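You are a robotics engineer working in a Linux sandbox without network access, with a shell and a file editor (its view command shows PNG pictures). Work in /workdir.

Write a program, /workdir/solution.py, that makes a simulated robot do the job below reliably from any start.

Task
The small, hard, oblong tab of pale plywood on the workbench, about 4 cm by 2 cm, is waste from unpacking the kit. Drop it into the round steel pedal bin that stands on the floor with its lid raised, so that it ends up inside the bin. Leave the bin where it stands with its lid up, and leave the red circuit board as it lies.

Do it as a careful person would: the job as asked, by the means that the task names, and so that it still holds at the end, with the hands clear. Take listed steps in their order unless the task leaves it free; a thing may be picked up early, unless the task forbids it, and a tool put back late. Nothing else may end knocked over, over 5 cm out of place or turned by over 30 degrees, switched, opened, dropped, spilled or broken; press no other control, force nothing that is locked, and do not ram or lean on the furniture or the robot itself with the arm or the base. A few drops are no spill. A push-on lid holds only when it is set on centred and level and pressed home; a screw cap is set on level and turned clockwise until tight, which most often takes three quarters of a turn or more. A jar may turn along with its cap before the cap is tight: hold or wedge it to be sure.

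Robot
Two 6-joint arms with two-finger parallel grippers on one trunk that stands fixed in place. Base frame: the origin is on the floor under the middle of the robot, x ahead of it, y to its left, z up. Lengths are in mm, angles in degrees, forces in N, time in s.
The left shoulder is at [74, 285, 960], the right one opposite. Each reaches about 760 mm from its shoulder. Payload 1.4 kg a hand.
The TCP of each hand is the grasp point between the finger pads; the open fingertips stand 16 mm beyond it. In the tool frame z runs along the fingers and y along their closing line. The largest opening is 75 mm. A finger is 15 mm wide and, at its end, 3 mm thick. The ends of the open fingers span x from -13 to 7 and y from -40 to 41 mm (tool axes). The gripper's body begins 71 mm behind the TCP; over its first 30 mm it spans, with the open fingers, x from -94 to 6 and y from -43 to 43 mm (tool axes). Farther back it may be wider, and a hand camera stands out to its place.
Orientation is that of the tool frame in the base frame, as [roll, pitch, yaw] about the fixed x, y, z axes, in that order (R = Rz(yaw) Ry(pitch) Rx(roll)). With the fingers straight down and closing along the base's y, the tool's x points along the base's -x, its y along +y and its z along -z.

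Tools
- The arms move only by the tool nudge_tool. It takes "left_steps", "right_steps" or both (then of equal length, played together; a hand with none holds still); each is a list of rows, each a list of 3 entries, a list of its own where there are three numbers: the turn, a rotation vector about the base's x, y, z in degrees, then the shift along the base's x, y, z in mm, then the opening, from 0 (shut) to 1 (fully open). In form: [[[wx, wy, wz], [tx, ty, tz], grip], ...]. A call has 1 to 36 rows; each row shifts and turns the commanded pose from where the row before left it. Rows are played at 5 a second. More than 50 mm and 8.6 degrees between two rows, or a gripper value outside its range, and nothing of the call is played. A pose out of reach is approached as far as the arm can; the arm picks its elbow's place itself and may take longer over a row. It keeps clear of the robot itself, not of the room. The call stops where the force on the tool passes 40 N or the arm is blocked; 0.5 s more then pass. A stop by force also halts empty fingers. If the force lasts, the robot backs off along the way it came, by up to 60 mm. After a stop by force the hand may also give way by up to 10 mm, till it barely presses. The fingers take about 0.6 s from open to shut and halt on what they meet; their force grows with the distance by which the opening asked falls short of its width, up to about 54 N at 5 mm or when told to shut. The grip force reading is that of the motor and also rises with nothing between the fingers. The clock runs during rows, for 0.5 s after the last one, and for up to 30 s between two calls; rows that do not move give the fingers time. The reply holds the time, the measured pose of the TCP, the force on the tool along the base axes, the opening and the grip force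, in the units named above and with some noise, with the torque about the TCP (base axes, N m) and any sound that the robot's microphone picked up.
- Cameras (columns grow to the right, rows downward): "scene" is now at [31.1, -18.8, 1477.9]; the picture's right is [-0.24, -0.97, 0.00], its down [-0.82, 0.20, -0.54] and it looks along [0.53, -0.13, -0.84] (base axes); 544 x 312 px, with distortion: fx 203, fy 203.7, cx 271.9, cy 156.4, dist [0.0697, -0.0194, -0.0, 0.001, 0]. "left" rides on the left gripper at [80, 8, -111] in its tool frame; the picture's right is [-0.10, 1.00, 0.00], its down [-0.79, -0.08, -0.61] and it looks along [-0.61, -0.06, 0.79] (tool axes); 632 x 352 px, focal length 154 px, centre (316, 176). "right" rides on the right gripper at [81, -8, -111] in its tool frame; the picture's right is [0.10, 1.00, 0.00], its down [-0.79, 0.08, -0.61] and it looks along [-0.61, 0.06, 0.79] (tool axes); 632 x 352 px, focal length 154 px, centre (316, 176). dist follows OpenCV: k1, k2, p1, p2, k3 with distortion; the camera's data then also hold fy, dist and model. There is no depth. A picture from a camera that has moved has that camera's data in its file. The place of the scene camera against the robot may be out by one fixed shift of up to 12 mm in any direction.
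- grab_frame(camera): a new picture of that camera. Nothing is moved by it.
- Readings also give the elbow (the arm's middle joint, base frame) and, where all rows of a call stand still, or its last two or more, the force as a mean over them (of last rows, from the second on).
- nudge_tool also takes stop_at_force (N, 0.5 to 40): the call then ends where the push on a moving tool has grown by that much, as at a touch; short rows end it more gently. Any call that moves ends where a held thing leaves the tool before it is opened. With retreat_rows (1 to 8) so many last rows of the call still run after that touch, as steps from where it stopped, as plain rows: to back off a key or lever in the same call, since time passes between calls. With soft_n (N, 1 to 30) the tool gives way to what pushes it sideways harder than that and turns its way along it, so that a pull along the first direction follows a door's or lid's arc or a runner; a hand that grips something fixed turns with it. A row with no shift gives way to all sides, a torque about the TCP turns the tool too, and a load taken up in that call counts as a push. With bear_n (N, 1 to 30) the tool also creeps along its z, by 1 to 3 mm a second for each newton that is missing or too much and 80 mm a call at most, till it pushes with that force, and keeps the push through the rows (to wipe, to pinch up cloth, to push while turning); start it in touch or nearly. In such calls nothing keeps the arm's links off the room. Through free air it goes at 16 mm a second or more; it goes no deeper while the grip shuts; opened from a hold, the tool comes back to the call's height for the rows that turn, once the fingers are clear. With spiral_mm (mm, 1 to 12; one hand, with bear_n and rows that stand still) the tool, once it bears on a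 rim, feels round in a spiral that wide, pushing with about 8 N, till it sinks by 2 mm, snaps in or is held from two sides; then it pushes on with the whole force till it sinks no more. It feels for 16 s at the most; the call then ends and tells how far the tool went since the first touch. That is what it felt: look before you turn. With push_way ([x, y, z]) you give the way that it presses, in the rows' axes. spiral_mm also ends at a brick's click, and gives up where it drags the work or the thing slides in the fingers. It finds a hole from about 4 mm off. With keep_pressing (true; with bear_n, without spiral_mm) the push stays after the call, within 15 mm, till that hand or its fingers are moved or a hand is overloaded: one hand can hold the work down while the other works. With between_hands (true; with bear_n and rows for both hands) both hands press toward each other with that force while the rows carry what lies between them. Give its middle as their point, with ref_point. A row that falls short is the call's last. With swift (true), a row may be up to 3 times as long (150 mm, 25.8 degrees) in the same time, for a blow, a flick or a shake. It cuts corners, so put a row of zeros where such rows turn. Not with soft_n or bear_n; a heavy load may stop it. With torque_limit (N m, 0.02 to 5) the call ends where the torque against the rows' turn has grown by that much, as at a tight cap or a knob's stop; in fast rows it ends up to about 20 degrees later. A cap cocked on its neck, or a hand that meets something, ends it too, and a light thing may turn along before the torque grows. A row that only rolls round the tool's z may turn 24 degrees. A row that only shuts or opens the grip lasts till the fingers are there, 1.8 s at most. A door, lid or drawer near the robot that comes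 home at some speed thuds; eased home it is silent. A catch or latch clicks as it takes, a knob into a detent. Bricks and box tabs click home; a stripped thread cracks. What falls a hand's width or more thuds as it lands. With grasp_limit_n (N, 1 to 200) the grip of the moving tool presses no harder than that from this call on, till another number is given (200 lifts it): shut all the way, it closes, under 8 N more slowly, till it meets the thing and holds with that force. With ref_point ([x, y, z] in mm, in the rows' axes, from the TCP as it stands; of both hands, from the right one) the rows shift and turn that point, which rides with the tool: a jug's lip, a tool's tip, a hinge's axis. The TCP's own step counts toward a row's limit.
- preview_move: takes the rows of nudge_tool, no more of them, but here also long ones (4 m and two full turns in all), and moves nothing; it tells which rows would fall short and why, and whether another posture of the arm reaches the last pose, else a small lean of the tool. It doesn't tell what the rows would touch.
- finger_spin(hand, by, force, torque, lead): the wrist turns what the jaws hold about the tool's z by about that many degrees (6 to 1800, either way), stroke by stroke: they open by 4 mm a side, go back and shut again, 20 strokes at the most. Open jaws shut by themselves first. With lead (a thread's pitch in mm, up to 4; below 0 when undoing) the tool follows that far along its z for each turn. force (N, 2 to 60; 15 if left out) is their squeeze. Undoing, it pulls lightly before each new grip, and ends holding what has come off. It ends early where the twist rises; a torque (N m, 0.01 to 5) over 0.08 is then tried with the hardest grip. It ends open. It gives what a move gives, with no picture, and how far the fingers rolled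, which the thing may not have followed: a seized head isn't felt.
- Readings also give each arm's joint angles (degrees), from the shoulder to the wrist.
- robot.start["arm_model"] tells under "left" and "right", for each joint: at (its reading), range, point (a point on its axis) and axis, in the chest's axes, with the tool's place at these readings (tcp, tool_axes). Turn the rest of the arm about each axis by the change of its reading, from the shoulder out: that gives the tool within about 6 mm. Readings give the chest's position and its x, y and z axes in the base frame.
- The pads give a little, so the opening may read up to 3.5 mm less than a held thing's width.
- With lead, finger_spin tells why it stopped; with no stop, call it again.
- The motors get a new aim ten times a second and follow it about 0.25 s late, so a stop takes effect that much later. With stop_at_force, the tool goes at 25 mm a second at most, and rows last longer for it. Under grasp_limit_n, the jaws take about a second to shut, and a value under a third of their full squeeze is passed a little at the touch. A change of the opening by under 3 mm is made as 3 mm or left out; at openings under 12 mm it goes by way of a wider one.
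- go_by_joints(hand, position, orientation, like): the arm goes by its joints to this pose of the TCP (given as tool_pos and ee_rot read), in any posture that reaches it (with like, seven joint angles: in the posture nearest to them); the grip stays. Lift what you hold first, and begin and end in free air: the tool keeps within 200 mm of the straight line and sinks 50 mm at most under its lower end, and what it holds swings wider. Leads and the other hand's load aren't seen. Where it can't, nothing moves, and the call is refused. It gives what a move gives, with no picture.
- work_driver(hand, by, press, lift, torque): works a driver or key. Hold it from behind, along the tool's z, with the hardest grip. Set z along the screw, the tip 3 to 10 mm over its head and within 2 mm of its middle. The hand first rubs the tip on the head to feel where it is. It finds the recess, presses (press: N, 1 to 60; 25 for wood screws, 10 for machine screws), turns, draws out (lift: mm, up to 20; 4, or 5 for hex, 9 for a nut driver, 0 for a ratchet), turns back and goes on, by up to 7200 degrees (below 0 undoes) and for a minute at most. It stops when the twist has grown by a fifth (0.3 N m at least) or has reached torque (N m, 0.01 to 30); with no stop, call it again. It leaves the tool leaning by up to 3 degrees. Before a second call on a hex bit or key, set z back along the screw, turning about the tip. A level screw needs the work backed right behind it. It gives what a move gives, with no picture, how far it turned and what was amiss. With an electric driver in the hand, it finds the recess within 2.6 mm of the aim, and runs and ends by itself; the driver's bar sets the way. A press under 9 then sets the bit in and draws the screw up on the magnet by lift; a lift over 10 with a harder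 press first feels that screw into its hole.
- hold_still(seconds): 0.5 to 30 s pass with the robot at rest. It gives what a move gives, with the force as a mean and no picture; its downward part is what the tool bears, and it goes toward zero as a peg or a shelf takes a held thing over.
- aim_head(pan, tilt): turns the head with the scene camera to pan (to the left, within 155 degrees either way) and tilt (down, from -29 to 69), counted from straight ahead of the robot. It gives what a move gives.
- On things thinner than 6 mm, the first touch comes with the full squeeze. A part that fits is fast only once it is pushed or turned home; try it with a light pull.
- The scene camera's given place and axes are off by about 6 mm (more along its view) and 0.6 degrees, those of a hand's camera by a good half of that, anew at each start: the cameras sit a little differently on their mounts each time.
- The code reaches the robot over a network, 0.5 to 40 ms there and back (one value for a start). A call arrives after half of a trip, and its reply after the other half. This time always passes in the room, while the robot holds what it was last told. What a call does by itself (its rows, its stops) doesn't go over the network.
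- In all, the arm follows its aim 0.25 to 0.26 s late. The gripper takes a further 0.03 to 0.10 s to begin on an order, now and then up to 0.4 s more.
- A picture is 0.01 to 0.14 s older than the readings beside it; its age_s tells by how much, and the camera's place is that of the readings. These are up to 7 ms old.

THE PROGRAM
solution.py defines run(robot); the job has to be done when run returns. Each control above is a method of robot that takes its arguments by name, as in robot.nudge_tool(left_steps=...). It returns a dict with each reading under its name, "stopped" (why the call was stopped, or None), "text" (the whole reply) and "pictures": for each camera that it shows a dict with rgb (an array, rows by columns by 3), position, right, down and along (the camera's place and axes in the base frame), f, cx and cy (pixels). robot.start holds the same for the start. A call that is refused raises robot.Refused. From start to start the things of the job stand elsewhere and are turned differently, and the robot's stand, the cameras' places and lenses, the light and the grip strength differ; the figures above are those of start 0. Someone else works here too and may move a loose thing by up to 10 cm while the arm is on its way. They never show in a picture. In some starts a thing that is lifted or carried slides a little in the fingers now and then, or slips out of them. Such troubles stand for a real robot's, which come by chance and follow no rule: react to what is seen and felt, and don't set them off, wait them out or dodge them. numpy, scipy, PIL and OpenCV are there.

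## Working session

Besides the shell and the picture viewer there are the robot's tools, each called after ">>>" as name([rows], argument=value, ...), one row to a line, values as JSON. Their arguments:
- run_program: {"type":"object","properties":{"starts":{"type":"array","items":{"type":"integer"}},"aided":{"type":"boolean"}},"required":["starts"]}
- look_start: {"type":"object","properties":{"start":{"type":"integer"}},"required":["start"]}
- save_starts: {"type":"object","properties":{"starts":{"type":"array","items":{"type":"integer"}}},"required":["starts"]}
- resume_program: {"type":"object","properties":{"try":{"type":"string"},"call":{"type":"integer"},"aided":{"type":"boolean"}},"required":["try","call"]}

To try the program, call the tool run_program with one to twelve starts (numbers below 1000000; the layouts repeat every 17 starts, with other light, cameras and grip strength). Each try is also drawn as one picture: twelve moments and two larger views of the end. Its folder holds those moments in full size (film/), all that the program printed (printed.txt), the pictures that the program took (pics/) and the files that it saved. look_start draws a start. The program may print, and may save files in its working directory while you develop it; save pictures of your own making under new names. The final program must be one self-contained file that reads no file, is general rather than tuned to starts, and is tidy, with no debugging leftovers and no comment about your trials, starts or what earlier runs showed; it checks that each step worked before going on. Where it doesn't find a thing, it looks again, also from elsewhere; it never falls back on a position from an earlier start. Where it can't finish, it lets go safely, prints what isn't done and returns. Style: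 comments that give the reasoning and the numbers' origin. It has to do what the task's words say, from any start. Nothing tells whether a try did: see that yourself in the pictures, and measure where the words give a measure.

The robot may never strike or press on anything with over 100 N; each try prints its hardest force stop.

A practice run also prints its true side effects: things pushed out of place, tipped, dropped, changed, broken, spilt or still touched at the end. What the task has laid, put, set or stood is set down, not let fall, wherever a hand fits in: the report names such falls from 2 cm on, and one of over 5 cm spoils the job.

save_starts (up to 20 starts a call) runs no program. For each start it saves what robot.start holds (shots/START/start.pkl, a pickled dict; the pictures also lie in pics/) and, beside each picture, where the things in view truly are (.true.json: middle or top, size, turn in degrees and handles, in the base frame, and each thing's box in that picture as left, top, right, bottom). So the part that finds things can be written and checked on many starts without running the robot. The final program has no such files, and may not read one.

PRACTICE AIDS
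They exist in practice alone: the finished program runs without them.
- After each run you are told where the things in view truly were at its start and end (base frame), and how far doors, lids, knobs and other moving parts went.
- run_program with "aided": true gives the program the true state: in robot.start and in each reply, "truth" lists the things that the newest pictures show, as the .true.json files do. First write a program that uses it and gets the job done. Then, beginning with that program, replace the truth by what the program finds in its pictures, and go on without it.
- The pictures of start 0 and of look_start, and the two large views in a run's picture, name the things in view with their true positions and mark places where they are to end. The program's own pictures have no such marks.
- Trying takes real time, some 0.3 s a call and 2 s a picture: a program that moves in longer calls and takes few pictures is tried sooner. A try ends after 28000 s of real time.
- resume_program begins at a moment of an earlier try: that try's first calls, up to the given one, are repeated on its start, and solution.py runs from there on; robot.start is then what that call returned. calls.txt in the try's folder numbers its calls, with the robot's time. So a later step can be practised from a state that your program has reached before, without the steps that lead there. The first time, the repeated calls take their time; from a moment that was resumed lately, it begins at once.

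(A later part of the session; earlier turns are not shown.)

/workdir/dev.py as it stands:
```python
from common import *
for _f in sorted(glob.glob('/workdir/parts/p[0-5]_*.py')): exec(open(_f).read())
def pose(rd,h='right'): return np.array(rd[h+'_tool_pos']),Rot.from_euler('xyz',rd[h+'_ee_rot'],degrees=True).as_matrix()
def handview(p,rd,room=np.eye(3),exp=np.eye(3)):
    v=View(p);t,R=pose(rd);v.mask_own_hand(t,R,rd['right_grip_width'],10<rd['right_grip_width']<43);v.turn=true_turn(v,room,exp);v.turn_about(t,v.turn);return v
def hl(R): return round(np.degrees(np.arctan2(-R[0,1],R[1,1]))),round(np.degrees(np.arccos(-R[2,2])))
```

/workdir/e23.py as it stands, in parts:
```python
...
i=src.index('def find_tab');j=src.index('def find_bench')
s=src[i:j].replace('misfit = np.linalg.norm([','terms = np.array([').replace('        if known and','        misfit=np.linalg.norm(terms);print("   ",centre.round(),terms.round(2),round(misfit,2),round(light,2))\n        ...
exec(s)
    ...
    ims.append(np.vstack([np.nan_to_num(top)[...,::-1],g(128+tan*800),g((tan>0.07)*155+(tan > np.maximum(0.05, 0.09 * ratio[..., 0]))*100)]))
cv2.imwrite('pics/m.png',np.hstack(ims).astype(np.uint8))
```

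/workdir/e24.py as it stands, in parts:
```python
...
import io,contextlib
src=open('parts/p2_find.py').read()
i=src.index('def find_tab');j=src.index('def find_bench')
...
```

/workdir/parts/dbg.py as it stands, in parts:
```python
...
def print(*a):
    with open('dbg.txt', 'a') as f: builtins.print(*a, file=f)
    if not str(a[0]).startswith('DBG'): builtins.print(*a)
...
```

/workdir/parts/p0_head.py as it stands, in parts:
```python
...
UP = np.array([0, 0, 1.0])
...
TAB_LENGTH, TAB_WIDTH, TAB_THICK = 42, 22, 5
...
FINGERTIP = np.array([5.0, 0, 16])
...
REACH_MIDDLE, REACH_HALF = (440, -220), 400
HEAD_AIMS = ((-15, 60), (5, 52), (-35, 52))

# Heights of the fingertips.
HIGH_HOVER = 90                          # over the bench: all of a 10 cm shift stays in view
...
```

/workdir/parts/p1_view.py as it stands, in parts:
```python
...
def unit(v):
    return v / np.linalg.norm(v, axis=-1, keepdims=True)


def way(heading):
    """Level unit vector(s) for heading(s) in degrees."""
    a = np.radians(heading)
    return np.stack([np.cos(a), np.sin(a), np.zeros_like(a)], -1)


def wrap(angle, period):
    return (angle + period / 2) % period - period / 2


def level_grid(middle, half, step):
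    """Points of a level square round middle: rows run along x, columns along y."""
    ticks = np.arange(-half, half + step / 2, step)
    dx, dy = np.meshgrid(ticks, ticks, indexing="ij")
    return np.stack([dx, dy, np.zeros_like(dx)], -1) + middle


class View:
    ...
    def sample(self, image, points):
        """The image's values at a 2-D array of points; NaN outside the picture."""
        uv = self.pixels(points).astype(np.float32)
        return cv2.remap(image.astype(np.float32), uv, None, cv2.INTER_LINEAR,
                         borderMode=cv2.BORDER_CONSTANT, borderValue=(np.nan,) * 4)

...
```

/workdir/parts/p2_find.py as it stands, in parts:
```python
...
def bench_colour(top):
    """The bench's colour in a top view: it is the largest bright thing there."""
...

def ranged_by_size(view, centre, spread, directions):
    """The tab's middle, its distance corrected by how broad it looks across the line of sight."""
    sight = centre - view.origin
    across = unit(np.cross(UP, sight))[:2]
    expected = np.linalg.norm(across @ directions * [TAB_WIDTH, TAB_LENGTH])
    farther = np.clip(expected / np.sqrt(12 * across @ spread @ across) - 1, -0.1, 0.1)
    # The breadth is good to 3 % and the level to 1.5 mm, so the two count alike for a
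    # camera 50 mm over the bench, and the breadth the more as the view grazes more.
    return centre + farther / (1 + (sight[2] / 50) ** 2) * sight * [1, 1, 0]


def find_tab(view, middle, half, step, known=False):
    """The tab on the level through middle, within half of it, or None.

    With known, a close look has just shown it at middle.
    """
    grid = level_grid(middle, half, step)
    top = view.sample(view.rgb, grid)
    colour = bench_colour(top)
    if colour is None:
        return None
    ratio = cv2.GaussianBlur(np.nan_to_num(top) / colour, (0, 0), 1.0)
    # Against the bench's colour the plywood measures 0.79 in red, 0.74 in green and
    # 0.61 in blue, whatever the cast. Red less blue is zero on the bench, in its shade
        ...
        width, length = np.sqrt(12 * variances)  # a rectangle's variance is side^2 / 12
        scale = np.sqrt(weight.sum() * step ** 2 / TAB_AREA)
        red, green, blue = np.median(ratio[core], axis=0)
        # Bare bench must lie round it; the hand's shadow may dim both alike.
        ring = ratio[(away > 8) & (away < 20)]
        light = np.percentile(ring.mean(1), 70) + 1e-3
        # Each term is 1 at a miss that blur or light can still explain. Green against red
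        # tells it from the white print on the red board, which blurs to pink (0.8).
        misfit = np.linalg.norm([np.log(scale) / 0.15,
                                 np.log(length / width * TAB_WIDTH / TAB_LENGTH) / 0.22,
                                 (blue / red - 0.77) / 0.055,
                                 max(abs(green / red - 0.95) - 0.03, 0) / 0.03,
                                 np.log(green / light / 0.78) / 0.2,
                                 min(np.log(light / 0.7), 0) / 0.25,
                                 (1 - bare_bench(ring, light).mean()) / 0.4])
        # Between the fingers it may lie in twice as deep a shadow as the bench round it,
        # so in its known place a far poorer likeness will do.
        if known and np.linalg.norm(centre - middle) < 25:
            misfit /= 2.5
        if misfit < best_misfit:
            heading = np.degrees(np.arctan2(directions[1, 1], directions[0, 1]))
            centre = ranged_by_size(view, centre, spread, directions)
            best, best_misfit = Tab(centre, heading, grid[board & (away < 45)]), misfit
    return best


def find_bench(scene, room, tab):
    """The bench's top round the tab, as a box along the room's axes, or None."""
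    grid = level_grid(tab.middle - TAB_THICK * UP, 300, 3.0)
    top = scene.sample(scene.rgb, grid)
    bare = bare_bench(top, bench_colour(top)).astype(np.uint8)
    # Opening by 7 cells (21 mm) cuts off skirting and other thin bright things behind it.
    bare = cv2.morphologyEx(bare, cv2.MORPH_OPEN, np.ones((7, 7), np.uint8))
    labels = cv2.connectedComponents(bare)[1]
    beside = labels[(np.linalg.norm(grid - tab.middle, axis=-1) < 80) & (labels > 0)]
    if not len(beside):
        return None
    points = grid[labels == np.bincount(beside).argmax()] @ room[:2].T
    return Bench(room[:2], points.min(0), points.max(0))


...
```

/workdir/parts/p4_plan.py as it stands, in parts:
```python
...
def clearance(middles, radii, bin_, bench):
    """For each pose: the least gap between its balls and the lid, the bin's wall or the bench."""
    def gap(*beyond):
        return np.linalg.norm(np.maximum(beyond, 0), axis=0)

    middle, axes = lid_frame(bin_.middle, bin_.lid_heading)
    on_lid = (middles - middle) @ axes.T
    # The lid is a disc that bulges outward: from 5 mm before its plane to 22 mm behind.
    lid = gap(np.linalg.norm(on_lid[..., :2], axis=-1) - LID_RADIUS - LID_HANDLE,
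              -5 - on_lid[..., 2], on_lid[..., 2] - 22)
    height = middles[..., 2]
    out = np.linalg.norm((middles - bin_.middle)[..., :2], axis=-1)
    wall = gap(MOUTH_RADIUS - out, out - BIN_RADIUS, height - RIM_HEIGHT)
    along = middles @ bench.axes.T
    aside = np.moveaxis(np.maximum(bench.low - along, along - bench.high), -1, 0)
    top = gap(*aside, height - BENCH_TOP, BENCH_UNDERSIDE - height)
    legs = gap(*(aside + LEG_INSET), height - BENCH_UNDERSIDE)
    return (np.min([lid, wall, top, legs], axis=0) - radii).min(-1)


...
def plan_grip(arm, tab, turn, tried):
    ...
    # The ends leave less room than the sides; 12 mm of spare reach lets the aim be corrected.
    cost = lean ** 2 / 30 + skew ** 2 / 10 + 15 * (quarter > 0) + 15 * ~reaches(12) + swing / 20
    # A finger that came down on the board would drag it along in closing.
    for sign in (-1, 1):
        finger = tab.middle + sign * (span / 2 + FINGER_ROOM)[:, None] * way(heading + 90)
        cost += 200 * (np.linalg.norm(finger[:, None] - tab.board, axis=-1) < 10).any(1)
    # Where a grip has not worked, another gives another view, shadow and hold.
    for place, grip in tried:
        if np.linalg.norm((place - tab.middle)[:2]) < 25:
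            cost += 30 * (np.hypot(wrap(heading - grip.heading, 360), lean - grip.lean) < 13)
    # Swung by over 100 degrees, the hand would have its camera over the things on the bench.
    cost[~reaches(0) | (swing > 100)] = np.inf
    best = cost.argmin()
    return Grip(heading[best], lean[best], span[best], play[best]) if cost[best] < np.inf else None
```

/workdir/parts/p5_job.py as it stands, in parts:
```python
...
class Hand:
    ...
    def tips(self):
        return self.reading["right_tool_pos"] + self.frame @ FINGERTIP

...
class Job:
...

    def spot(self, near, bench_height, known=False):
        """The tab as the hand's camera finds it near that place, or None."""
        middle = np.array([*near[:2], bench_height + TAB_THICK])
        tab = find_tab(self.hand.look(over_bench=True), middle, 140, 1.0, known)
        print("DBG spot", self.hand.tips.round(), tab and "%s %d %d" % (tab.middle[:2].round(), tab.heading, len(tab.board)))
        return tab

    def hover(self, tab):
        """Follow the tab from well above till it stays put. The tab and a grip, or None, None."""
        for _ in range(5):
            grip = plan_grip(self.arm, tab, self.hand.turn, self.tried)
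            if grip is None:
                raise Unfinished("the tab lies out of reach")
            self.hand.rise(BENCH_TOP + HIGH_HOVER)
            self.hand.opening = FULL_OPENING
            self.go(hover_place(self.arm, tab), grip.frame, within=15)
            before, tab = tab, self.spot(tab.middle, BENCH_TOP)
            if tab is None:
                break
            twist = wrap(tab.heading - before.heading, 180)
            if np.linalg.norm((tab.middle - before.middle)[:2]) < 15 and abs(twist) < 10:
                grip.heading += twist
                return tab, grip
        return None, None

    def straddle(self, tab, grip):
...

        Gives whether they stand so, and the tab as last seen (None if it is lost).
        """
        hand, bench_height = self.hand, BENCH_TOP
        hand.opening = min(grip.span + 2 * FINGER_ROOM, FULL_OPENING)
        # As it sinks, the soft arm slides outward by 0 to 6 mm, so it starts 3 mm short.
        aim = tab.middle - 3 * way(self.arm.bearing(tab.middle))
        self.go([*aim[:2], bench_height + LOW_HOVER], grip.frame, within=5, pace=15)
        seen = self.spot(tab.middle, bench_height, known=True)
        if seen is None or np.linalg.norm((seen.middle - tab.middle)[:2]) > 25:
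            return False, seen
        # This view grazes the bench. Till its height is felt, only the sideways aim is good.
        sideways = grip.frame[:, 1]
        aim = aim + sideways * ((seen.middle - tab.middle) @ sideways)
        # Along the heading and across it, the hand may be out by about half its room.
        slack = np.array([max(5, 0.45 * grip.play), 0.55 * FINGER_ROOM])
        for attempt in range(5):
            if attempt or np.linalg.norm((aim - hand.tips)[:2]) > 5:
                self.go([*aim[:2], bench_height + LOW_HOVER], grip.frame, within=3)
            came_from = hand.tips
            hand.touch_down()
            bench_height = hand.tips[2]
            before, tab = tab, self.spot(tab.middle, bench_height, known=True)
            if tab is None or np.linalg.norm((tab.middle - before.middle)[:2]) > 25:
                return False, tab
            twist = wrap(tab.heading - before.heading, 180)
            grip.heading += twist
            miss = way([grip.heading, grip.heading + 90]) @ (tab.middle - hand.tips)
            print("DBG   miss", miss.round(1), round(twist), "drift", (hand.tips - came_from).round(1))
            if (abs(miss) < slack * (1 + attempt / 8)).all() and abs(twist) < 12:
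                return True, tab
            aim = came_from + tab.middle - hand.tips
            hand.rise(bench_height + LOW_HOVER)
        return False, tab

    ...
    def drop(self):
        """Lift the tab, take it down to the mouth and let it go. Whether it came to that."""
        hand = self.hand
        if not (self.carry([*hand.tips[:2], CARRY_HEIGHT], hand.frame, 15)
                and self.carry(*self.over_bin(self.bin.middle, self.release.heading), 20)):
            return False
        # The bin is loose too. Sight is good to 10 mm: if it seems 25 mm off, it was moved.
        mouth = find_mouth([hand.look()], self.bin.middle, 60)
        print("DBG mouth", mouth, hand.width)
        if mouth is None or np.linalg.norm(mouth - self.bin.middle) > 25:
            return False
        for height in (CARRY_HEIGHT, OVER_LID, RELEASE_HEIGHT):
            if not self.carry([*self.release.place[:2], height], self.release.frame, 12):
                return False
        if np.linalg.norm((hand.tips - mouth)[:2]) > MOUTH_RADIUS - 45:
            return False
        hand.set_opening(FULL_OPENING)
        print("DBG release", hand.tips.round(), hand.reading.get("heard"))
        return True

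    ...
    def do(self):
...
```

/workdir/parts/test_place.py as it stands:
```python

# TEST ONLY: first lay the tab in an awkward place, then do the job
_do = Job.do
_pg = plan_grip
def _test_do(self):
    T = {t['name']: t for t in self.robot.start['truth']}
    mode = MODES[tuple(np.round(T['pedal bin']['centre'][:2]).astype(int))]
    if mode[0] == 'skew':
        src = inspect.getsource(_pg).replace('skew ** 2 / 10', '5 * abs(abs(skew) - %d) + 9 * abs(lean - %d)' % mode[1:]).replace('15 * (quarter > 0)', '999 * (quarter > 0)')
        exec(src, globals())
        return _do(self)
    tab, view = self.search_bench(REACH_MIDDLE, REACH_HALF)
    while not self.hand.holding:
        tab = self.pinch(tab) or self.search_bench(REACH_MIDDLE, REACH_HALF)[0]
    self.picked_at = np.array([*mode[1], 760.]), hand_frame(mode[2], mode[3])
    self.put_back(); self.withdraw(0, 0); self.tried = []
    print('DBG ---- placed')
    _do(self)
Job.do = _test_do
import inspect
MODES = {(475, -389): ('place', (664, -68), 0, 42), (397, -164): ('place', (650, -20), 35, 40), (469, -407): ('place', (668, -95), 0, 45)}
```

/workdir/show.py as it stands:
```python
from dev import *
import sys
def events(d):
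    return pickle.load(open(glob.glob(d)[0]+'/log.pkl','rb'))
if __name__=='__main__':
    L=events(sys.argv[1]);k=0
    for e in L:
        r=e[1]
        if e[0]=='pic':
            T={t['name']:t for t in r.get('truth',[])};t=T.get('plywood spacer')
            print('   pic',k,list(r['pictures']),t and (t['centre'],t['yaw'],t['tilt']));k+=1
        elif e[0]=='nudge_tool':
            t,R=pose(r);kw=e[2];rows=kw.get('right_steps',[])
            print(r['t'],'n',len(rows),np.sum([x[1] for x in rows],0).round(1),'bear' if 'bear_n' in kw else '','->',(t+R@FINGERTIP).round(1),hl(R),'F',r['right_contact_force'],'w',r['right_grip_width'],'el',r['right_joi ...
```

>>> run_program(starts=[409,426,443,403,407], aided=true)

```text
start 409: the program ran to its end; ended at 99 s after 69 calls; force stops 0; side effects: none; picture: runs/026_start409/film.png
truly, at the start (base frame, mm): plywood spacer middle [571.0, -53.0, 762.0], turned 82.0 degrees; pedal bin middle [475.0, -389.0, 172.0], turned -140.0 degrees; heater board middle [511.0, 86.0, 761.0], turned -43.0 degrees; brass wool tip cleaner middle [735.0, 405.0, 781.0], turned -90.0 degrees; solder wick reel middle [733.0, 294.0, 764.0], turned -80.0 degrees; iron rest middle [790.0, 485.0, 793.0], turned -90.0 degrees; flux jar lid middle [750.0, 180.0, 792.0], turned -90.0 degrees; flux jar middle [750.0, 180.0, 777.0], turned -90.0 degrees
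truly, at the end (base frame, mm): plywood spacer middle [483.0, -391.0, 26.0], turned 77.0 degrees; pedal bin middle [475.0, -389.0, 172.0], turned -140.0 degrees; heater board middle [511.0, 86.0, 761.0], turned -43.0 degrees; brass wool tip cleaner middle [735.0, 405.0, 781.0], turned -90.0 degrees; solder wick reel middle [733.0, 294.0, 764.0], turned -80.0 degrees; iron rest middle [790.0, 485.0, 793.0], turned -90.0 degrees; flux jar lid middle [750.0, 180.0, 792.0], turned -90.0 degrees; flux jar middle [750.0, 180.0, 777.0], turned -90.0 degrees
truly, parts that move: hot plate dial turns from 0 (shut) to 240 (open) degrees: 0 at the start, 0 to 0 on the way, 0 at the end; hot plate switch slides from 0 (shut) to 12 (open) mm: 0 at the start, 0 to 0 on the way, 0 at the end; pedal bin lid turns from 0 (shut) to 94 (open) degrees: 94 at the start, 94 to 94 on the way, 94 at the end; pedal turns from 0 (shut) to 6 (open) degrees: -0 at the start, -0 to -0 on the way, -0 at the end
Done: the tab lies in the bin.

start 426: the program ran to its end; ended at 113 s after 80 calls; force stops 0; side effects: none; picture: runs/026_start426/film.png
truly, at the start (base frame, mm): plywood spacer middle [571.0, -53.0, 762.0], turned 82.0 degrees; pedal bin middle [475.0, -389.0, 172.0], turned -140.0 degrees; heater board middle [511.0, 86.0, 761.0], turned -43.0 degrees; brass wool tip cleaner middle [735.0, 405.0, 781.0], turned -90.0 degrees; solder wick reel middle [733.0, 294.0, 764.0], turned -80.0 degrees; iron rest middle [790.0, 485.0, 793.0], turned -90.0 degrees; flux jar lid middle [750.0, 180.0, 792.0], turned -90.0 degrees; flux jar middle [750.0, 180.0, 777.0], turned -90.0 degrees
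truly, at the end (base frame, mm): plywood spacer middle [487.0, -392.0, 26.0], turned 78.0 degrees; pedal bin middle [475.0, -389.0, 172.0], turned -140.0 degrees; heater board middle [511.0, 86.0, 761.0], turned -43.0 degrees; brass wool tip cleaner middle [735.0, 405.0, 781.0], turned -90.0 degrees; solder wick reel middle [733.0, 294.0, 764.0], turned -80.0 degrees; iron rest middle [790.0, 485.0, 793.0], turned -90.0 degrees; flux jar lid middle [750.0, 180.0, 792.0], turned -90.0 degrees; flux jar middle [750.0, 180.0, 777.0], turned -90.0 degrees
truly, parts that move: hot plate dial turns from 0 (shut) to 240 (open) degrees: 0 at the start, 0 to 0 on the way, 0 at the end; hot plate switch slides from 0 (shut) to 12 (open) mm: 0 at the start, 0 to 0 on the way, 0 at the end; pedal bin lid turns from 0 (shut) to 94 (open) degrees: 94 at the start, 94 to 94 on the way, 94 at the end; pedal turns from 0 (shut) to 6 (open) degrees: -0 at the start, -0 to -0 on the way, -0 at the end
Done: the tab lies in the bin.

start 443: the program ran to its end; ended at 131 s after 96 calls; force stops 0; side effects: none; picture: runs/026_start443/film.png
truly, at the start (base frame, mm): plywood spacer middle [571.0, -53.0, 762.0], turned 82.0 degrees; pedal bin middle [475.0, -389.0, 172.0], turned -140.0 degrees; heater board middle [511.0, 86.0, 761.0], turned -43.0 degrees; brass wool tip cleaner middle [735.0, 405.0, 781.0], turned -90.0 degrees; solder wick reel middle [733.0, 294.0, 764.0], turned -80.0 degrees; iron rest middle [790.0, 485.0, 793.0], turned -90.0 degrees; flux jar lid middle [750.0, 180.0, 792.0], turned -90.0 degrees; flux jar middle [750.0, 180.0, 777.0], turned -90.0 degrees
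truly, at the end (base frame, mm): plywood spacer middle [488.0, -391.0, 26.0], turned 77.0 degrees; pedal bin middle [475.0, -389.0, 172.0], turned -140.0 degrees; heater board middle [511.0, 86.0, 761.0], turned -43.0 degrees; brass wool tip cleaner middle [735.0, 405.0, 781.0], turned -90.0 degrees; solder wick reel middle [733.0, 294.0, 764.0], turned -80.0 degrees; iron rest middle [790.0, 485.0, 793.0], turned -90.0 degrees; flux jar lid middle [750.0, 180.0, 792.0], turned -90.0 degrees; flux jar middle [750.0, 180.0, 777.0], turned -90.0 degrees
truly, parts that move: hot plate dial turns from 0 (shut) to 240 (open) degrees: 0 at the start, 0 to 0 on the way, 0 at the end; hot plate switch slides from 0 (shut) to 12 (open) mm: 0 at the start, 0 to 0 on the way, 0 at the end; pedal bin lid turns from 0 (shut) to 94 (open) degrees: 94 at the start, 94 to 94 on the way, 94 at the end; pedal turns from 0 (shut) to 6 (open) degrees: -0 at the start, -0 to -0 on the way, -0 at the end
Done: the tab lies in the bin.

start 403: the program ran to its end; ended at 587 s after 465 calls; force stops 0; side effects: none; picture: runs/026_start403/film.png
truly, at the start (base frame, mm): plywood spacer middle [556.0, -45.0, 762.0], turned -41.0 degrees; pedal bin middle [397.0, -164.0, 172.0], turned -174.0 degrees; heater board middle [578.0, 123.0, 761.0], turned -113.0 degrees
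truly, at the end (base frame, mm): plywood spacer middle [649.0, -18.0, 762.0], turned -55.0 degrees; pedal bin middle [397.0, -164.0, 172.0], turned -174.0 degrees; heater board middle [578.0, 123.0, 761.0], turned -113.0 degrees
truly, parts that move: hot plate dial turns from 0 (shut) to 240 (open) degrees: 0 at the start, 0 to 0 on the way, 0 at the end; hot plate switch slides from 0 (shut) to 12 (open) mm: 0 at the start, 0 to 0 on the way, 0 at the end; pedal bin lid turns from 0 (shut) to 94 (open) degrees: 94 at the start, 94 to 94 on the way, 94 at the end
The tab is not known to be in the bin: eight tries at the tab have failed.

start 407: the program ran to its end; ended at 80 s after 55 calls; force stops 0; side effects: none; picture: runs/026_start407/film.png
truly, at the start (base frame, mm): plywood spacer middle [571.0, -101.0, 762.0], turned 95.0 degrees; pedal bin middle [469.0, -407.0, 172.0], turned -141.0 degrees; heater board middle [531.0, 35.0, 761.0], turned 153.0 degrees
truly, at the end (base frame, mm): plywood spacer middle [472.0, -410.0, 26.0], turned 74.0 degrees; pedal bin middle [469.0, -407.0, 172.0], turned -141.0 degrees; heater board middle [531.0, 35.0, 761.0], turned 153.0 degrees
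truly, parts that move: hot plate dial turns from 0 (shut) to 240 (open) degrees: 0 at the start, 0 to 0 on the way, 0 at the end; pedal bin lid turns from 0 (shut) to 94 (open) degrees: 94 at the start, 94 to 94 on the way, 94 at the end; hot plate switch slides from 0 (shut) to 12 (open) mm: 0 at the start, 0 to 0 on the way, 0 at the end; pedal turns from 0 (shut) to 6 (open) degrees: -0 at the start, -0 to -0 on the way, -0 at the end
Done: the tab lies in the bin.
```

```bash
cd /workdir && for d in runs/026_*; do echo "== $d"; sed -n '/placed/,$p' $d/dbg.txt | grep -v -E "bin \[|mouth|release|yellow|placed" | cut -c5- | tr -s ' ' | tr '\n' '|'; echo; done
```

```text
== runs/026_start403
search [655. -21. 765.]|spot [648. -27. 862.] [650. -18.] 123 0|spot [649. -18. 786.] [650. -19.] 127 0|spot [651. -16. 760.] [639. -25.] 163 0| miss [-13.9 6.5] 40 drift [ 2.3 1.9 -26.5]|spot [633. -26. 763.] [648. -24.] 121 0| miss [14. -3.1] -42 drift [ -2. -1.5 -27.7]|spot [659. -19. 760.] [632. -30.] 166 0| miss [-21.5 20.5] 44 drift [ 9.3 4.3 -27.3]|spot [624. -35. 762.] [648. -24.] 121 0| miss [26.4 1.2] -45 drift [ 3.6 0.8 -9.8]|spot [655. -20. 759.] [637. -27.] 169 0| miss [-13.3 15. ] 48 drift [ 10.1 4.7 -26. ]|spot [625. -32. 851.] [649. -19.] 125 0|spot [633. -23. 836.] [652. -21.] 125 0|spot [650. -22. 782.] [652. -21.] 124 0|spot [655. -20. 759.] [643. -29.] 164 0| miss [-11.3 9. ] 39 drift [ 5.1 1.3 -22.5]|spot [646. -24. 761.] [649. -23.] 121 0| miss [ 2.8 -0.4] -43 drift [ 1.7 1.4 -38.5]|spot [654. -20. 760.] [640. -27.] 168 0| miss [-9.6 12.8] 47 drift [ 8.1 3.8 -22.6]|spot [633. -26. 762.] [647. -24.] 122 0| miss [12.6 -6.5] -47 drift [ -4.1 -0.9 -39.5]|spot [661. -21. 760.] [639. -28.] 166 0| miss [-12.8 19.6] 45 drift [ 10.1 5.2 -22.7]|spot [631. -33. 863.] [650.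 -19.] 125 0|spot [637. -22. 850.] [653. -20.] 124 0|spot [652. -22. 782.] [652. -21.] 124 0|spot [658. -20. 760.] [643. -28.] 161 0| miss [-13.1 11.8] 37 drift [ 6.3 2.7 -22.5]|spot [643. -27. 761.] [648. -24.] 121 0| miss [ 5.8 -0.1] -40 drift [ 7.3 2.9 -19.8]|spot [650. -22. 760.] [639. -27.] 164 0| miss [-7.3 8.5] 43 drift [ 10.4 5.5 -21.4]|spot [633. -27. 762.] [648. -24.] 122 0| miss [14.5 -5.7] -43 drift [ 6.4 2.6 -19.4]|spot [654. -20. 759.] [639. -28.] 169 0| miss [-10.4 13.4] 47 drift [ 11.4 6.2 -25.6]|spot [629. -33. 854.] [650. -19.] 125 0|spot [634. -22. 843.] [652. -21.] 124 0|spot [650. -22. 781.] [652. -20.] 124 0|spot [655. -19. 759.] [652. -20.] 142 0| miss [-1.9 2.2] 18 drift [ 5. 2.7 -21.8]|spot [647. -23. 761.] [650. -22.] 122 0| miss [ 3.5 -0.2] -20 drift [ -0. -0.8 -20.8]|spot [664. -14. 759.] [641. -25.] 161 0| miss [-18.2 17.5] 39 drift [ 11.1 6.4 -25.8]|spot [638. -25. 763.] [648. -24.] 121 0| miss [ 9.5 -5.2] -40 drift [ -0.5 -1. -37.3]|spot [659. -19. 759.] [650. -19.] 147 0| miss [-5.1 7.2] 25 drift [ 8.7 4.4 -26.8]|spot [640. -23. 860.] [650. -19.] 125 0|spot [640. -23. 849.] [659. -19.] 127 0|spot [658. -20. 783.] [652. -21.] 125 0|spot [661. -19. 761.] [653. -21.] 137 0| miss [-6.9 4.3] 10 drift [ 3.4 0.7 -22.6]|spot [654. -20. 762.] [650. -22.] 122 0| miss [-4.6 0. ] -15 drift [ 2.4 1.5 -25.5]|spot [654. -19. 759.] [653. -17.] 136 0| miss [1.1 2.5] 15 drift [ 6.7 3.6 -27.2]|spot [646. -20. 760.] [652. -20.] 123 0| miss [ 4. -3.6] -13 drift [ -0.2 -0.7 -21.5]|spot [664. -14. 760.] [642. -26.] 162 0| miss [-17.5 17.7] 39 drift [ 11.6 6. -25.3]|spot [629. -30. 849.] [649. -18.] 124 0|spot [634. -23. 840.] [657. -20.] 127 0|spot [657. -21. 785.] [652. -20.] 124 0|spot [661. -19. 760.] [652. -20.] 124 0| miss [-7.2 4.1] -3 drift [ 4.2 1.4 -24.8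]|spot [655. -19. 759.] [652. -18.] 141 0| miss [-2.1 3. ] 17 drift [ 7.5 3.1 -22.8]|spot [646. -21. 761.] [650. -22.] 123 0| miss [ 2.9 -2.8] -18 drift [ 2.4 -0.3 -19.9]|spot [655. -17. 759.] [640. -26.] 165 0| miss [-12.3 12.3] 43 drift [ 7.2 4.2 -23.8]|spot [639. -25. 761.] [649. -23.] 122 0| miss [ 9. -4.1] -44 drift [ 2.8 -0.1 -33.1]|spot [639. -30. 851.] [656. -17.] 127 0|spot [655. -17. 781.] [656. -21.] 138 0|spot [658. -17. 760.] [649. -25.] 156 0| miss [-11. 5.6] 29 drift [ 2.8 -0.3 -20.6]|spot [651. -22. 761.] [650. -22.] 123 0| miss [-0.8 0.8] -33 drift [ 6.3 2. -18.8]|spot [655. -19. 759.] [640. -27.] 165 0| miss [-11.6 11.9] 42 drift [ 10.4 5.7 -24. ]|spot [630. -28. 762.] [647. -25.] 121 0| miss [16.1 -6.3] -44 drift [ -0.8 -0.1 -29.3]|spot [657. -23. 760.] [638. -29.] 168 0| miss [-10.2 17.7] 47 drift [ 9.4 4.4 -23.2]|spot [627. -34. 854.] [650. -19.] 124 0|spot [636. -23. 840.] [653. -20.] 124 0|spot [650. -22. 787.] [652. -20.] 124 0|spot [658. -19. 759.] [644. -28.] 161 0| miss [-13.3 10.9] 37 drift [ 8.6 2.5 -27.2]|spot [636. -28. 763.] [647. -25.] 122 0| miss [11.1 -3.2] -39 drift [ -1.6 -0.5 -32.5]|spot [658. -20. 760.] [638. -28.] 170 0| miss [-11.1 18.2] 48 drift [ 7.8 4.3 -28.1]|spot [635. -25. 762.] [647. -24.] 120 0| miss [11.3 -5.4] -50 drift [ 9. 3.3 -11.7]|spot [647. -24. 759.] [647. -21.] 143 0| miss [2.5 1.8] 23 drift [ 8.1 4. -23.7]|tab is not known to be in the bin: eight tries at the tab have failed.|
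== runs/026_start407
search [ 667. -102. 765.]|spot [ 656. -108. 861.] [678. -91.] 89 0|spot [666. -95. 851.] [676. -91.] 89 0|spot [676. -90. 786.] [676. -92.] 88 0|spot [681. -89. 758.] [679. -92.] 85 0| miss [-1.5 -3.2] -3 drift [ 4.5 1.4 -27.2]|shut 40.3 heading 5 lean 45 span 42|: the tab lies in the bin.|
== runs/026_start409
search [673. -69. 765.]|spot [662. -76. 862.] [676. -60.] 91 0|spot [672. -63. 781.] [684. -60.] 91 0|spot [677. -60. 769.] [663. -62.] 91 0| miss [-14.1 -0.8] 0 drift [ 4.9 2.6 -12. ]|spot [667. -60. 769.] [664. -62.] 86 0| miss [-2.2 -1.4] -6 drift [ 7.1 4.6 -26.1]|shut 40.4 heading -3 lean 45 span 42|: the tab lies in the bin.|
== runs/026_start426
search [676. -64. 765.]|spot [668. -70. 863.] [681. -61.] 91 0|spot [678. -63. 781.] [689. -61.] 91 0|spot [683. -60. 769.] [666. -62.] 87 0| miss [-16.4 -3.1] -4 drift [ 5. 3.3 -12.2]|spot [669. -61. 768.] [664. -62.] 88 0| miss [-4.5 -1.1] 1 drift [ 8.4 4.4 -20.7]|shut 40.7 heading -1 lean 45 span 42|: the tab lies in the bin.|
== runs/026_start443
search [679. -75. 765.]|spot [673. -83. 864.] [694. -58.] 89 0|spot [683. -63. 851.] [694. -58.] 89 0|spot [689. -58. 780.] [705. -57.] 88 0|spot [697. -55. 770.] [682. -61.] 86 0| miss [-15.5 -5. ] -3 drift [ 8.4 3.7 -10. ]|spot [685. -59. 768.] [682. -60.] 85 0| miss [-2.8 -0.9] -1 drift [ 12.1 6.8 -21.9]|shut 40.6 heading 5 lean 45 span 42|: the tab lies in the bin.|
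```

```bash
cd /workdir && cat > e25.py <<'EOF'
from show import *
import sys
src=open('parts/p2_find.py').read()
i=src.index('def find_tab');j=src.index('def find_bench')
s=src[i:j].replace('misfit = np.linalg.norm([','terms = np.array([').replace('        if known and','        misfit=np.linalg.norm(terms);print("   ",centre.round(),terms.round(2),round(misfit,2),round(light,2),round(np.degrees(np.arctan2(directions[1, 1], directions[0, 1]))))\n        if known and')
exec(s)
ims=[]
d=sys.argv[1];P=[e for e in events('runs/'+d) if e[0]=='pic']
for k in map(int,sys.argv[2].split(',')):
    v=handview(P[k][1]['pictures']['right'],P[k][2]);t,R=pose(P[k][2]);tips=t+R@FINGERTIP
    mid=np.r_[tips[:2],765.]
    print(d,k,tips.round(),hl(R),[x['centre'] for x in P[k][1]['truth'] if x['name'][0:3]=='ply']);find_tab(v,mid,140,1.0)
    top=v.sample(v.rgb,level_grid(mid,140,1.0));colour=bench_colour(top);print(colour)
    ratio = cv2.GaussianBlur(np.nan_to_num(top) / colour, (0, 0), 1.0)
    tan = np.minimum(ratio[..., 0] - ratio[..., 2], 2 * (ratio[..., 1] - ratio[..., 2]))
    g=lambda a:np.repeat(np.clip(a,0,255)[...,None],3,2)
    ims.append(np.vstack([cv2.resize(v.rgb[100:240,246:386,::-1],(281,281)),np.nan_to_num(top)[...,::-1],g(128+tan*800),g((tan>0.07)*155+(tan > np.maximum(0.06, 0.09 * ratio[..., 0]))*100)]))
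cv2.imwrite('pics/m.png',np.hstack(ims).astype(np.uint8))
EOF
python3 show.py runs/026_start403 | grep -n pic | sed -n 1,16p | tr '\n' ' '; python3 e25.py 026_start403 10,11,12,13
```

```text
1:   pic 0 ['scene'] ([556.0, -45.0, 762.0], -41.0, 0) 3:   pic 1 ['right'] ([556.0, -45.0, 762.0], -41.0, 0) 6:   pic 2 ['right'] ([556.0, -45.0, 762.0], -41.0, 0) 9:   pic 3 ['right'] ([556.0, -45.0, 762.0], -41.0, 0) 18:   pic 4 ['right'] ([556.0, -45.0, 762.0], -41.0, 0) 34:   pic 5 ['scene'] ([649.0, -18.0, 762.0], -54.0, 0) 35:   pic 6 ['right'] ([649.0, -18.0, 762.0], -54.0, 0) 36:   pic 7 ['scene'] ([649.0, -18.0, 762.0], -54.0, 0) 38:   pic 8 ['right'] ([649.0, -18.0, 762.0], -54.0, 0) 41:   pic 9 ['right'] ([649.0, -18.0, 762.0], -54.0, 0) 43:   pic 10 ['right'] ([649.0, -18.0, 762.0], -54.0, 0) 46:   pic 11 ['right'] ([649.0, -18.0, 762.0], -54.0, 0) 56:   pic 12 ['right'] ([649.0, -18.0, 762.0], -54.0, 0) 66:   pic 13 ['right'] ([649.0, -18.0, 762.0], -54.0, 0) 76:   pic 14 ['right'] ([649.0, -18.0, 762.0], -54.0, 0) 85:   pic 15 ['right'] ([649.0, -18.0, 762.0], -54.0, 0) 026_start403 10 [648. -18. 786.] (27, 44) [[649.0, -18.0, 762.0]]
    [642. -24. 765.] [-0.25 -0.36 -0.29  0.   -0.31  0.    0.28] 0.68 0.88 127
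[163.72269 185.65726 180.84476]
026_start403 11 [650. -16. 759.] (27, 45) [[649.0, -18.0, 762.0]]
    [627. -34. 765.] [ 0.07 -1.38 -0.03  0.    0.16  0.    0.58] 1.51 0.71 163
[148.44534 167.82523 163.29398]
026_start403 12 [633. -26. 763.] (59, 42) [[649.0, -18.0, 762.0]]
    [644. -31. 765.] [-0.42 -0.22 -0.09  0.   -0.27  0.    0.49] 0.74 0.85 122
[147.88675 167.5635  163.86234]
026_start403 13 [658. -19. 759.] (22, 48) [[649.0, -18.0, 762.0]]
    [610. -43. 765.] [-1.02 -1.55  0.26  0.   -0.45  0.    0.61] 2.03 0.75 166
[159.66116 180.46976 175.3096 ]
```

View /workdir/pics/m.png

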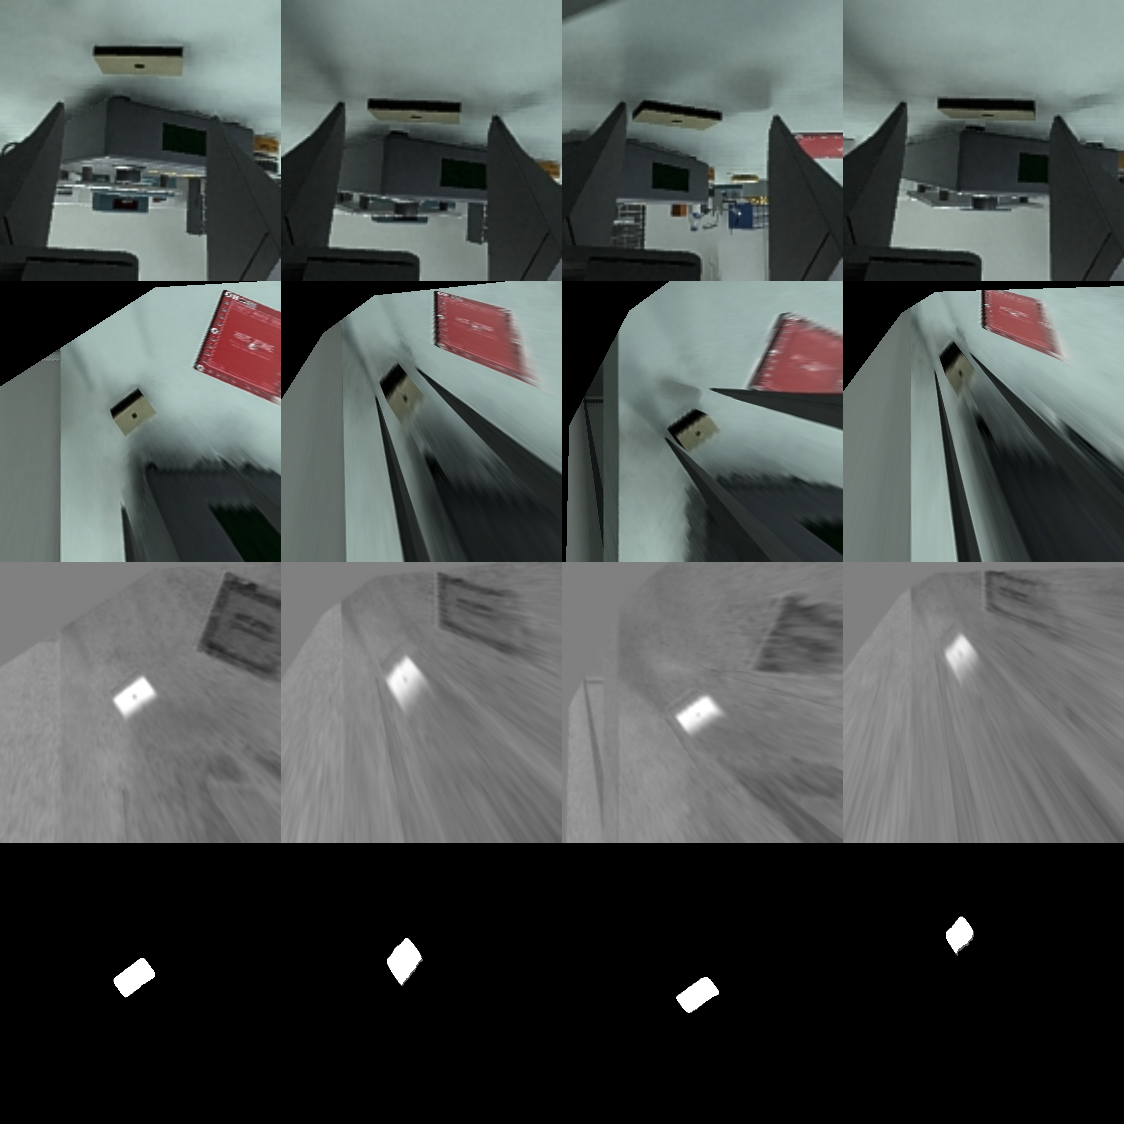

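```bash
cd /workdir && python3 - <<'EOF'
def sub(f,a,b,n=1):
    s=open(f).read();assert s.count(a)==n,(f,a,s.count(a));open(f,'w').write(s.replace(a,b))
f='parts/p2_find.py'
sub(f,'''def ranged_by_size(view, centre, spread, directions):''','''def ranged_by_size(view, centre, spread, heading):''')
sub(f,'''    across = unit(np.cross(UP, sight))[:2]
    expected = np.linalg.norm(across @ directions * [TAB_WIDTH, TAB_LENGTH])
    farther = np.clip(expected / np.sqrt(12 * across @ spread @ across) - 1, -0.1, 0.1)
''','''    across = unit(np.cross(UP, sight))
    expected = np.linalg.norm(way([heading, heading + 90]) @ across * [TAB_LENGTH, TAB_WIDTH])
    farther = np.clip(expected / np.sqrt(12 * across[:2] @ spread @ across[:2]) - 1, -0.1, 0.1)
''')
sub(f,'''def find_tab(view, middle, half, step, known=False):
    """The tab on the level through middle, within half of it, or None.

    With known, a close look has just shown it at middle.
    """''','''def find_tab(view, middle, half, step, known=None):
    """The tab on the level through middle, within half of it, or None.

    For a view from just over the bench, known is the tab as a look before it has shown it.
    """''')
sub(f,'''        # Between the fingers it may lie in twice as deep a shadow as the bench round it,
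        # so in its known place a far poorer likeness will do.
        if known and np.linalg.norm(centre - middle) < 25:
            misfit /= 2.5
        if misfit < best_misfit:
            heading = np.degrees(np.arctan2(directions[1, 1], directions[0, 1]))
            centre = ranged_by_size(view, centre, spread, directions)
''','''        heading = np.degrees(np.arctan2(directions[1, 1], directions[0, 1]))
        # Between the fingers it may lie in twice as deep a shadow as the bench round it, and
        # a grazing view smears its shape: a far poorer likeness will do, and its heading stands.
        if known and apart(centre, known.middle) < SAME_PLACE:
            misfit, heading = misfit / 2.5, known.heading
            centre = ranged_by_size(view, centre, spread, heading)
        if misfit < best_misfit:
''')
sub('parts/p1_view.py','''def level_grid(''','''def apart(a, b):
    """The level distance between points."""
    return np.linalg.norm((a - b)[..., :2], axis=-1)


def level_grid(''')
sub('parts/p0_head.py','''HEAD_AIMS = ((-15, 60), (5, 52), (-35, 52))
''','''HEAD_AIMS = ((-15, 60), (5, 52), (-35, 52))
SAME_PLACE = 35                          # two looks at a tab that lies still differ by less
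''')
f='parts/p4_plan.py'
sub(f,'''np.linalg.norm((place - tab.middle)[:2]) < 25''','''apart(place, tab.middle) < SAME_PLACE''')
sub(f,'''np.linalg.norm((middles - bin_.middle)[..., :2], axis=-1)''','''apart(middles, bin_.middle)''')
f='parts/p5_job.py'
sub(f,'''def spot(self, near, bench_height, known=False):''','''def spot(self, near, bench_height, known=None):''')
sub(f,'''self.spot(tab.middle, bench_height, known=True)''','''self.spot(tab.middle, bench_height, known=tab)''',2)
sub(f,'''np.linalg.norm((seen.middle - tab.middle)[:2]) > 25''','''apart(seen.middle, tab.middle) > SAME_PLACE''')
sub(f,'''np.linalg.norm((tab.middle - before.middle)[:2]) > 25''','''apart(tab.middle, before.middle) > SAME_PLACE''')
sub(f,'''np.linalg.norm((tab.middle - before.middle)[:2]) < 15''','''apart(tab.middle, before.middle) < 15''')
sub(f,'''np.linalg.norm((aim - hand.tips)[:2]) > 5''','''apart(aim, hand.tips) > 5''')
sub(f,'''np.linalg.norm((hand.tips - mouth)[:2]) >''','''apart(hand.tips, mouth) >''')
sub(f,'''np.linalg.norm(mouth - self.bin.middle) > 25''','''apart(mouth, self.bin.middle) > 25''')
sub(f,'''            twist = wrap(tab.heading - before.heading, 180)
            grip.heading += twist
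            miss''','''            miss''')
sub(f,'''miss.round(1), round(twist), "drift"''','''miss.round(1), "drift"''')
sub(f,'''.all() and abs(twist) < 12:''','''.all():''')
EOF
sed -n '/def straddle/,/def pinch/p' parts/p5_job.py; python3 build.py dbg && cat parts/test_place.py >> solution.py
```

```text
    def straddle(self, tab, grip):
        """Set the fingertips on the bench on either side of the tab.

        Gives whether they stand so, and the tab as last seen (None if it is lost).
        """
        hand, bench_height = self.hand, BENCH_TOP
        hand.opening = min(grip.span + 2 * FINGER_ROOM, FULL_OPENING)
        # As it sinks, the soft arm slides outward by 0 to 6 mm, so it starts 3 mm short.
        aim = tab.middle - 3 * way(self.arm.bearing(tab.middle))
        self.go([*aim[:2], bench_height + LOW_HOVER], grip.frame, within=5, pace=15)
        seen = self.spot(tab.middle, bench_height, known=tab)
        if seen is None or apart(seen.middle, tab.middle) > SAME_PLACE:
            return False, seen
        # This view grazes the bench. Till its height is felt, only the sideways aim is good.
        sideways = grip.frame[:, 1]
        aim = aim + sideways * ((seen.middle - tab.middle) @ sideways)
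        # Along the heading and across it, the hand may be out by about half its room.
        slack = np.array([max(5, 0.45 * grip.play), 0.55 * FINGER_ROOM])
        for attempt in range(5):
            if attempt or apart(aim, hand.tips) > 5:
                self.go([*aim[:2], bench_height + LOW_HOVER], grip.frame, within=3)
            came_from = hand.tips
            hand.touch_down()
            bench_height = hand.tips[2]
            before, tab = tab, self.spot(tab.middle, bench_height, known=tab)
            if tab is None or apart(tab.middle, before.middle) > SAME_PLACE:
                return False, tab
            miss = way([grip.heading, grip.heading + 90]) @ (tab.middle - hand.tips)
            print("DBG   miss", miss.round(1), "drift", (hand.tips - came_from).round(1))
            if (abs(miss) < slack * (1 + attempt / 8)).all():
                return True, tab
            aim = came_from + tab.middle - hand.tips
            hand.rise(bench_height + LOW_HOVER)
        return False, tab

    def pinch(self, tab):
1019 lines
```

>>> run_program(starts=[403,420,409,424], aided=true)

```text
start 403: the program ran to its end; ended at 86 s after 61 calls; force stops 0; side effects: none; picture: runs/027_start403/film.png
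truly, at the start (base frame, mm): plywood spacer middle [556.0, -45.0, 762.0], turned -41.0 degrees; pedal bin middle [397.0, -164.0, 172.0], turned -174.0 degrees; heater board middle [578.0, 123.0, 761.0], turned -113.0 degrees
truly, at the end (base frame, mm): plywood spacer middle [384.0, -179.0, 26.0], turned -69.0 degrees; pedal bin middle [397.0, -164.0, 172.0], turned -174.0 degrees; heater board middle [578.0, 123.0, 761.0], turned -113.0 degrees
truly, parts that move: hot plate dial turns from 0 (shut) to 240 (open) degrees: 0 at the start, 0 to 0 on the way, 0 at the end; hot plate switch slides from 0 (shut) to 12 (open) mm: 0 at the start, 0 to 0 on the way, 0 at the end; pedal bin lid turns from 0 (shut) to 94 (open) degrees: 94 at the start, 94 to 94 on the way, 94 at the end; pedal turns from 0 (shut) to 6 (open) degrees: -0 at the start, -0 to -0 on the way, -0 at the end
Done: the tab lies in the bin.

start 420: the program ran to its end; ended at 78 s after 53 calls; force stops 0; side effects: none; picture: runs/027_start420/film.png
truly, at the start (base frame, mm): plywood spacer middle [556.0, -45.0, 762.0], turned -41.0 degrees; pedal bin middle [397.0, -164.0, 172.0], turned -174.0 degrees; heater board middle [578.0, 123.0, 761.0], turned -113.0 degrees
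truly, at the end (base frame, mm): plywood spacer middle [373.0, -162.0, 26.0], turned -71.0 degrees; pedal bin middle [397.0, -164.0, 172.0], turned -174.0 degrees; heater board middle [578.0, 123.0, 761.0], turned -113.0 degrees
truly, parts that move: hot plate switch slides from 0 (shut) to 12 (open) mm: 0 at the start, 0 to 0 on the way, 0 at the end; pedal bin lid turns from 0 (shut) to 94 (open) degrees: 94 at the start, 94 to 94 on the way, 94 at the end; hot plate dial turns from 0 (shut) to 240 (open) degrees: 0 at the start, 0 to 0 on the way, 0 at the end; pedal turns from 0 (shut) to 6 (open) degrees: -0 at the start, -0 to -0 on the way, -0 at the end
Done: the tab lies in the bin.

start 409: the program ran to its end; ended at 116 s after 80 calls; force stops 0; side effects: none; picture: runs/027_start409/film.png
truly, at the start (base frame, mm): plywood spacer middle [571.0, -53.0, 762.0], turned 82.0 degrees; pedal bin middle [475.0, -389.0, 172.0], turned -140.0 degrees; heater board middle [511.0, 86.0, 761.0], turned -43.0 degrees; brass wool tip cleaner middle [735.0, 405.0, 781.0], turned -90.0 degrees; solder wick reel middle [733.0, 294.0, 764.0], turned -80.0 degrees; iron rest middle [790.0, 485.0, 793.0], turned -90.0 degrees; flux jar lid middle [750.0, 180.0, 792.0], turned -90.0 degrees; flux jar middle [750.0, 180.0, 777.0], turned -90.0 degrees
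truly, at the end (base frame, mm): plywood spacer middle [491.0, -393.0, 26.0], turned -8.0 degrees; pedal bin middle [475.0, -389.0, 172.0], turned -140.0 degrees; heater board middle [511.0, 86.0, 761.0], turned -43.0 degrees; brass wool tip cleaner middle [735.0, 405.0, 781.0], turned -90.0 degrees; solder wick reel middle [733.0, 294.0, 764.0], turned -80.0 degrees; iron rest middle [790.0, 485.0, 793.0], turned -90.0 degrees; flux jar lid middle [750.0, 180.0, 792.0], turned -90.0 degrees; flux jar middle [750.0, 180.0, 777.0], turned -90.0 degrees
truly, parts that move: hot plate dial turns from 0 (shut) to 240 (open) degrees: 0 at the start, 0 to 0 on the way, 0 at the end; hot plate switch slides from 0 (shut) to 12 (open) mm: 0 at the start, 0 to 0 on the way, 0 at the end; pedal bin lid turns from 0 (shut) to 94 (open) degrees: 94 at the start, 94 to 94 on the way, 94 at the end; pedal turns from 0 (shut) to 6 (open) degrees: -0 at the start, -0 to -0 on the way, -0 at the end
Done: the tab lies in the bin.

start 424: the program ran to its end; ended at 78 s after 54 calls; force stops 0; side effects: none; picture: runs/027_start424/film.png
truly, at the start (base frame, mm): plywood spacer middle [571.0, -101.0, 762.0], turned 95.0 degrees; pedal bin middle [469.0, -407.0, 172.0], turned -141.0 degrees; heater board middle [531.0, 35.0, 761.0], turned 153.0 degrees; brass wool tip cleaner middle [735.0, 355.0, 781.0], turned -90.0 degrees; solder wick reel middle [733.0, 244.0, 764.0], turned -80.0 degrees; iron rest middle [790.0, 435.0, 793.0], turned -90.0 degrees
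truly, at the end (base frame, mm): plywood spacer middle [474.0, -409.0, 26.0], turned 75.0 degrees; pedal bin middle [469.0, -407.0, 172.0], turned -141.0 degrees; heater board middle [531.0, 35.0, 761.0], turned 153.0 degrees; brass wool tip cleaner middle [735.0, 355.0, 781.0], turned -90.0 degrees; solder wick reel middle [733.0, 244.0, 764.0], turned -80.0 degrees; iron rest middle [790.0, 435.0, 793.0], turned -90.0 degrees
truly, parts that move: hot plate dial turns from 0 (shut) to 240 (open) degrees: 0 at the start, 0 to 0 on the way, 0 at the end; hot plate switch slides from 0 (shut) to 12 (open) mm: 0 at the start, 0 to 0 on the way, 0 at the end; pedal bin lid turns from 0 (shut) to 94 (open) degrees: 94 at the start, 94 to 94 on the way, 94 at the end; pedal turns from 0 (shut) to 6 (open) degrees: -0 at the start, -0 to -0 on the way, -0 at the end
Done: the tab lies in the bin.
```

```bash
cd /workdir && for d in runs/027_*; do echo "== $d"; sed -n '/placed/,$p' $d/dbg.txt | grep -v -E "bin \[|mouth|release|yellow|placed" | cut -c5- | tr -s ' ' | head -24 | tr '\n' '|'; echo; done
```

```text
== runs/027_start403
search [665. -20. 765.]|spot [659. -23. 864.] [661. -18.] 124 0|spot [659. -21. 779.] [659. -17.] 124 0|spot [663. -19. 759.] [664. -15.] 124 0| miss [3. 1.7] drift [ 3.7 2. -19.4]|shut 40.5 heading 34 lean 45 span 42|: the tab lies in the bin.|
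== runs/027_start409
search [679. -71. 765.]|spot [671. -79. 864.] [684. -62.] 179 0|spot [681. -66. 782.] [688. -60.] 179 0|spot [687. -62. 769.] [667. -65.] 179 0| miss [-20.2 0.8] drift [ 6.3 3.5 -12.6]|spot [670. -65. 770.] [668. -65.] 179 0| miss [-1.6 -0.1] drift [ 6.8 3.7 -24.1]|shut 20.6 heading 9 lean 45 span 22|: the tab lies in the bin.|
== runs/027_start420
search [665. -18. 765.]|spot [657. -23. 860.] [653. -17.] 124 0|spot [653. -16. 788.] [652. -17.] 124 0|spot [658. -13. 759.] [657. -14.] 124 0| miss [-1.6 -0. ] drift [ 4.9 2.6 -28.2]|shut 40.6 heading 34 lean 45 span 42|: the tab lies in the bin.|
== runs/027_start424
search [ 678. -104. 765.]|spot [ 669. -108. 863.] [672. -90.] 91 0|spot [663. -92. 855.] [673. -90.] 91 0|spot [666. -91. 775.] [676. -91.] 91 0|spot [672. -88. 758.] [675. -91.] 91 0| miss [ 2.7 -3.3] drift [ 6.5 3.2 -16.9]|shut 40.6 heading 1 lean 45 span 42|: the tab lies in the bin.|
```

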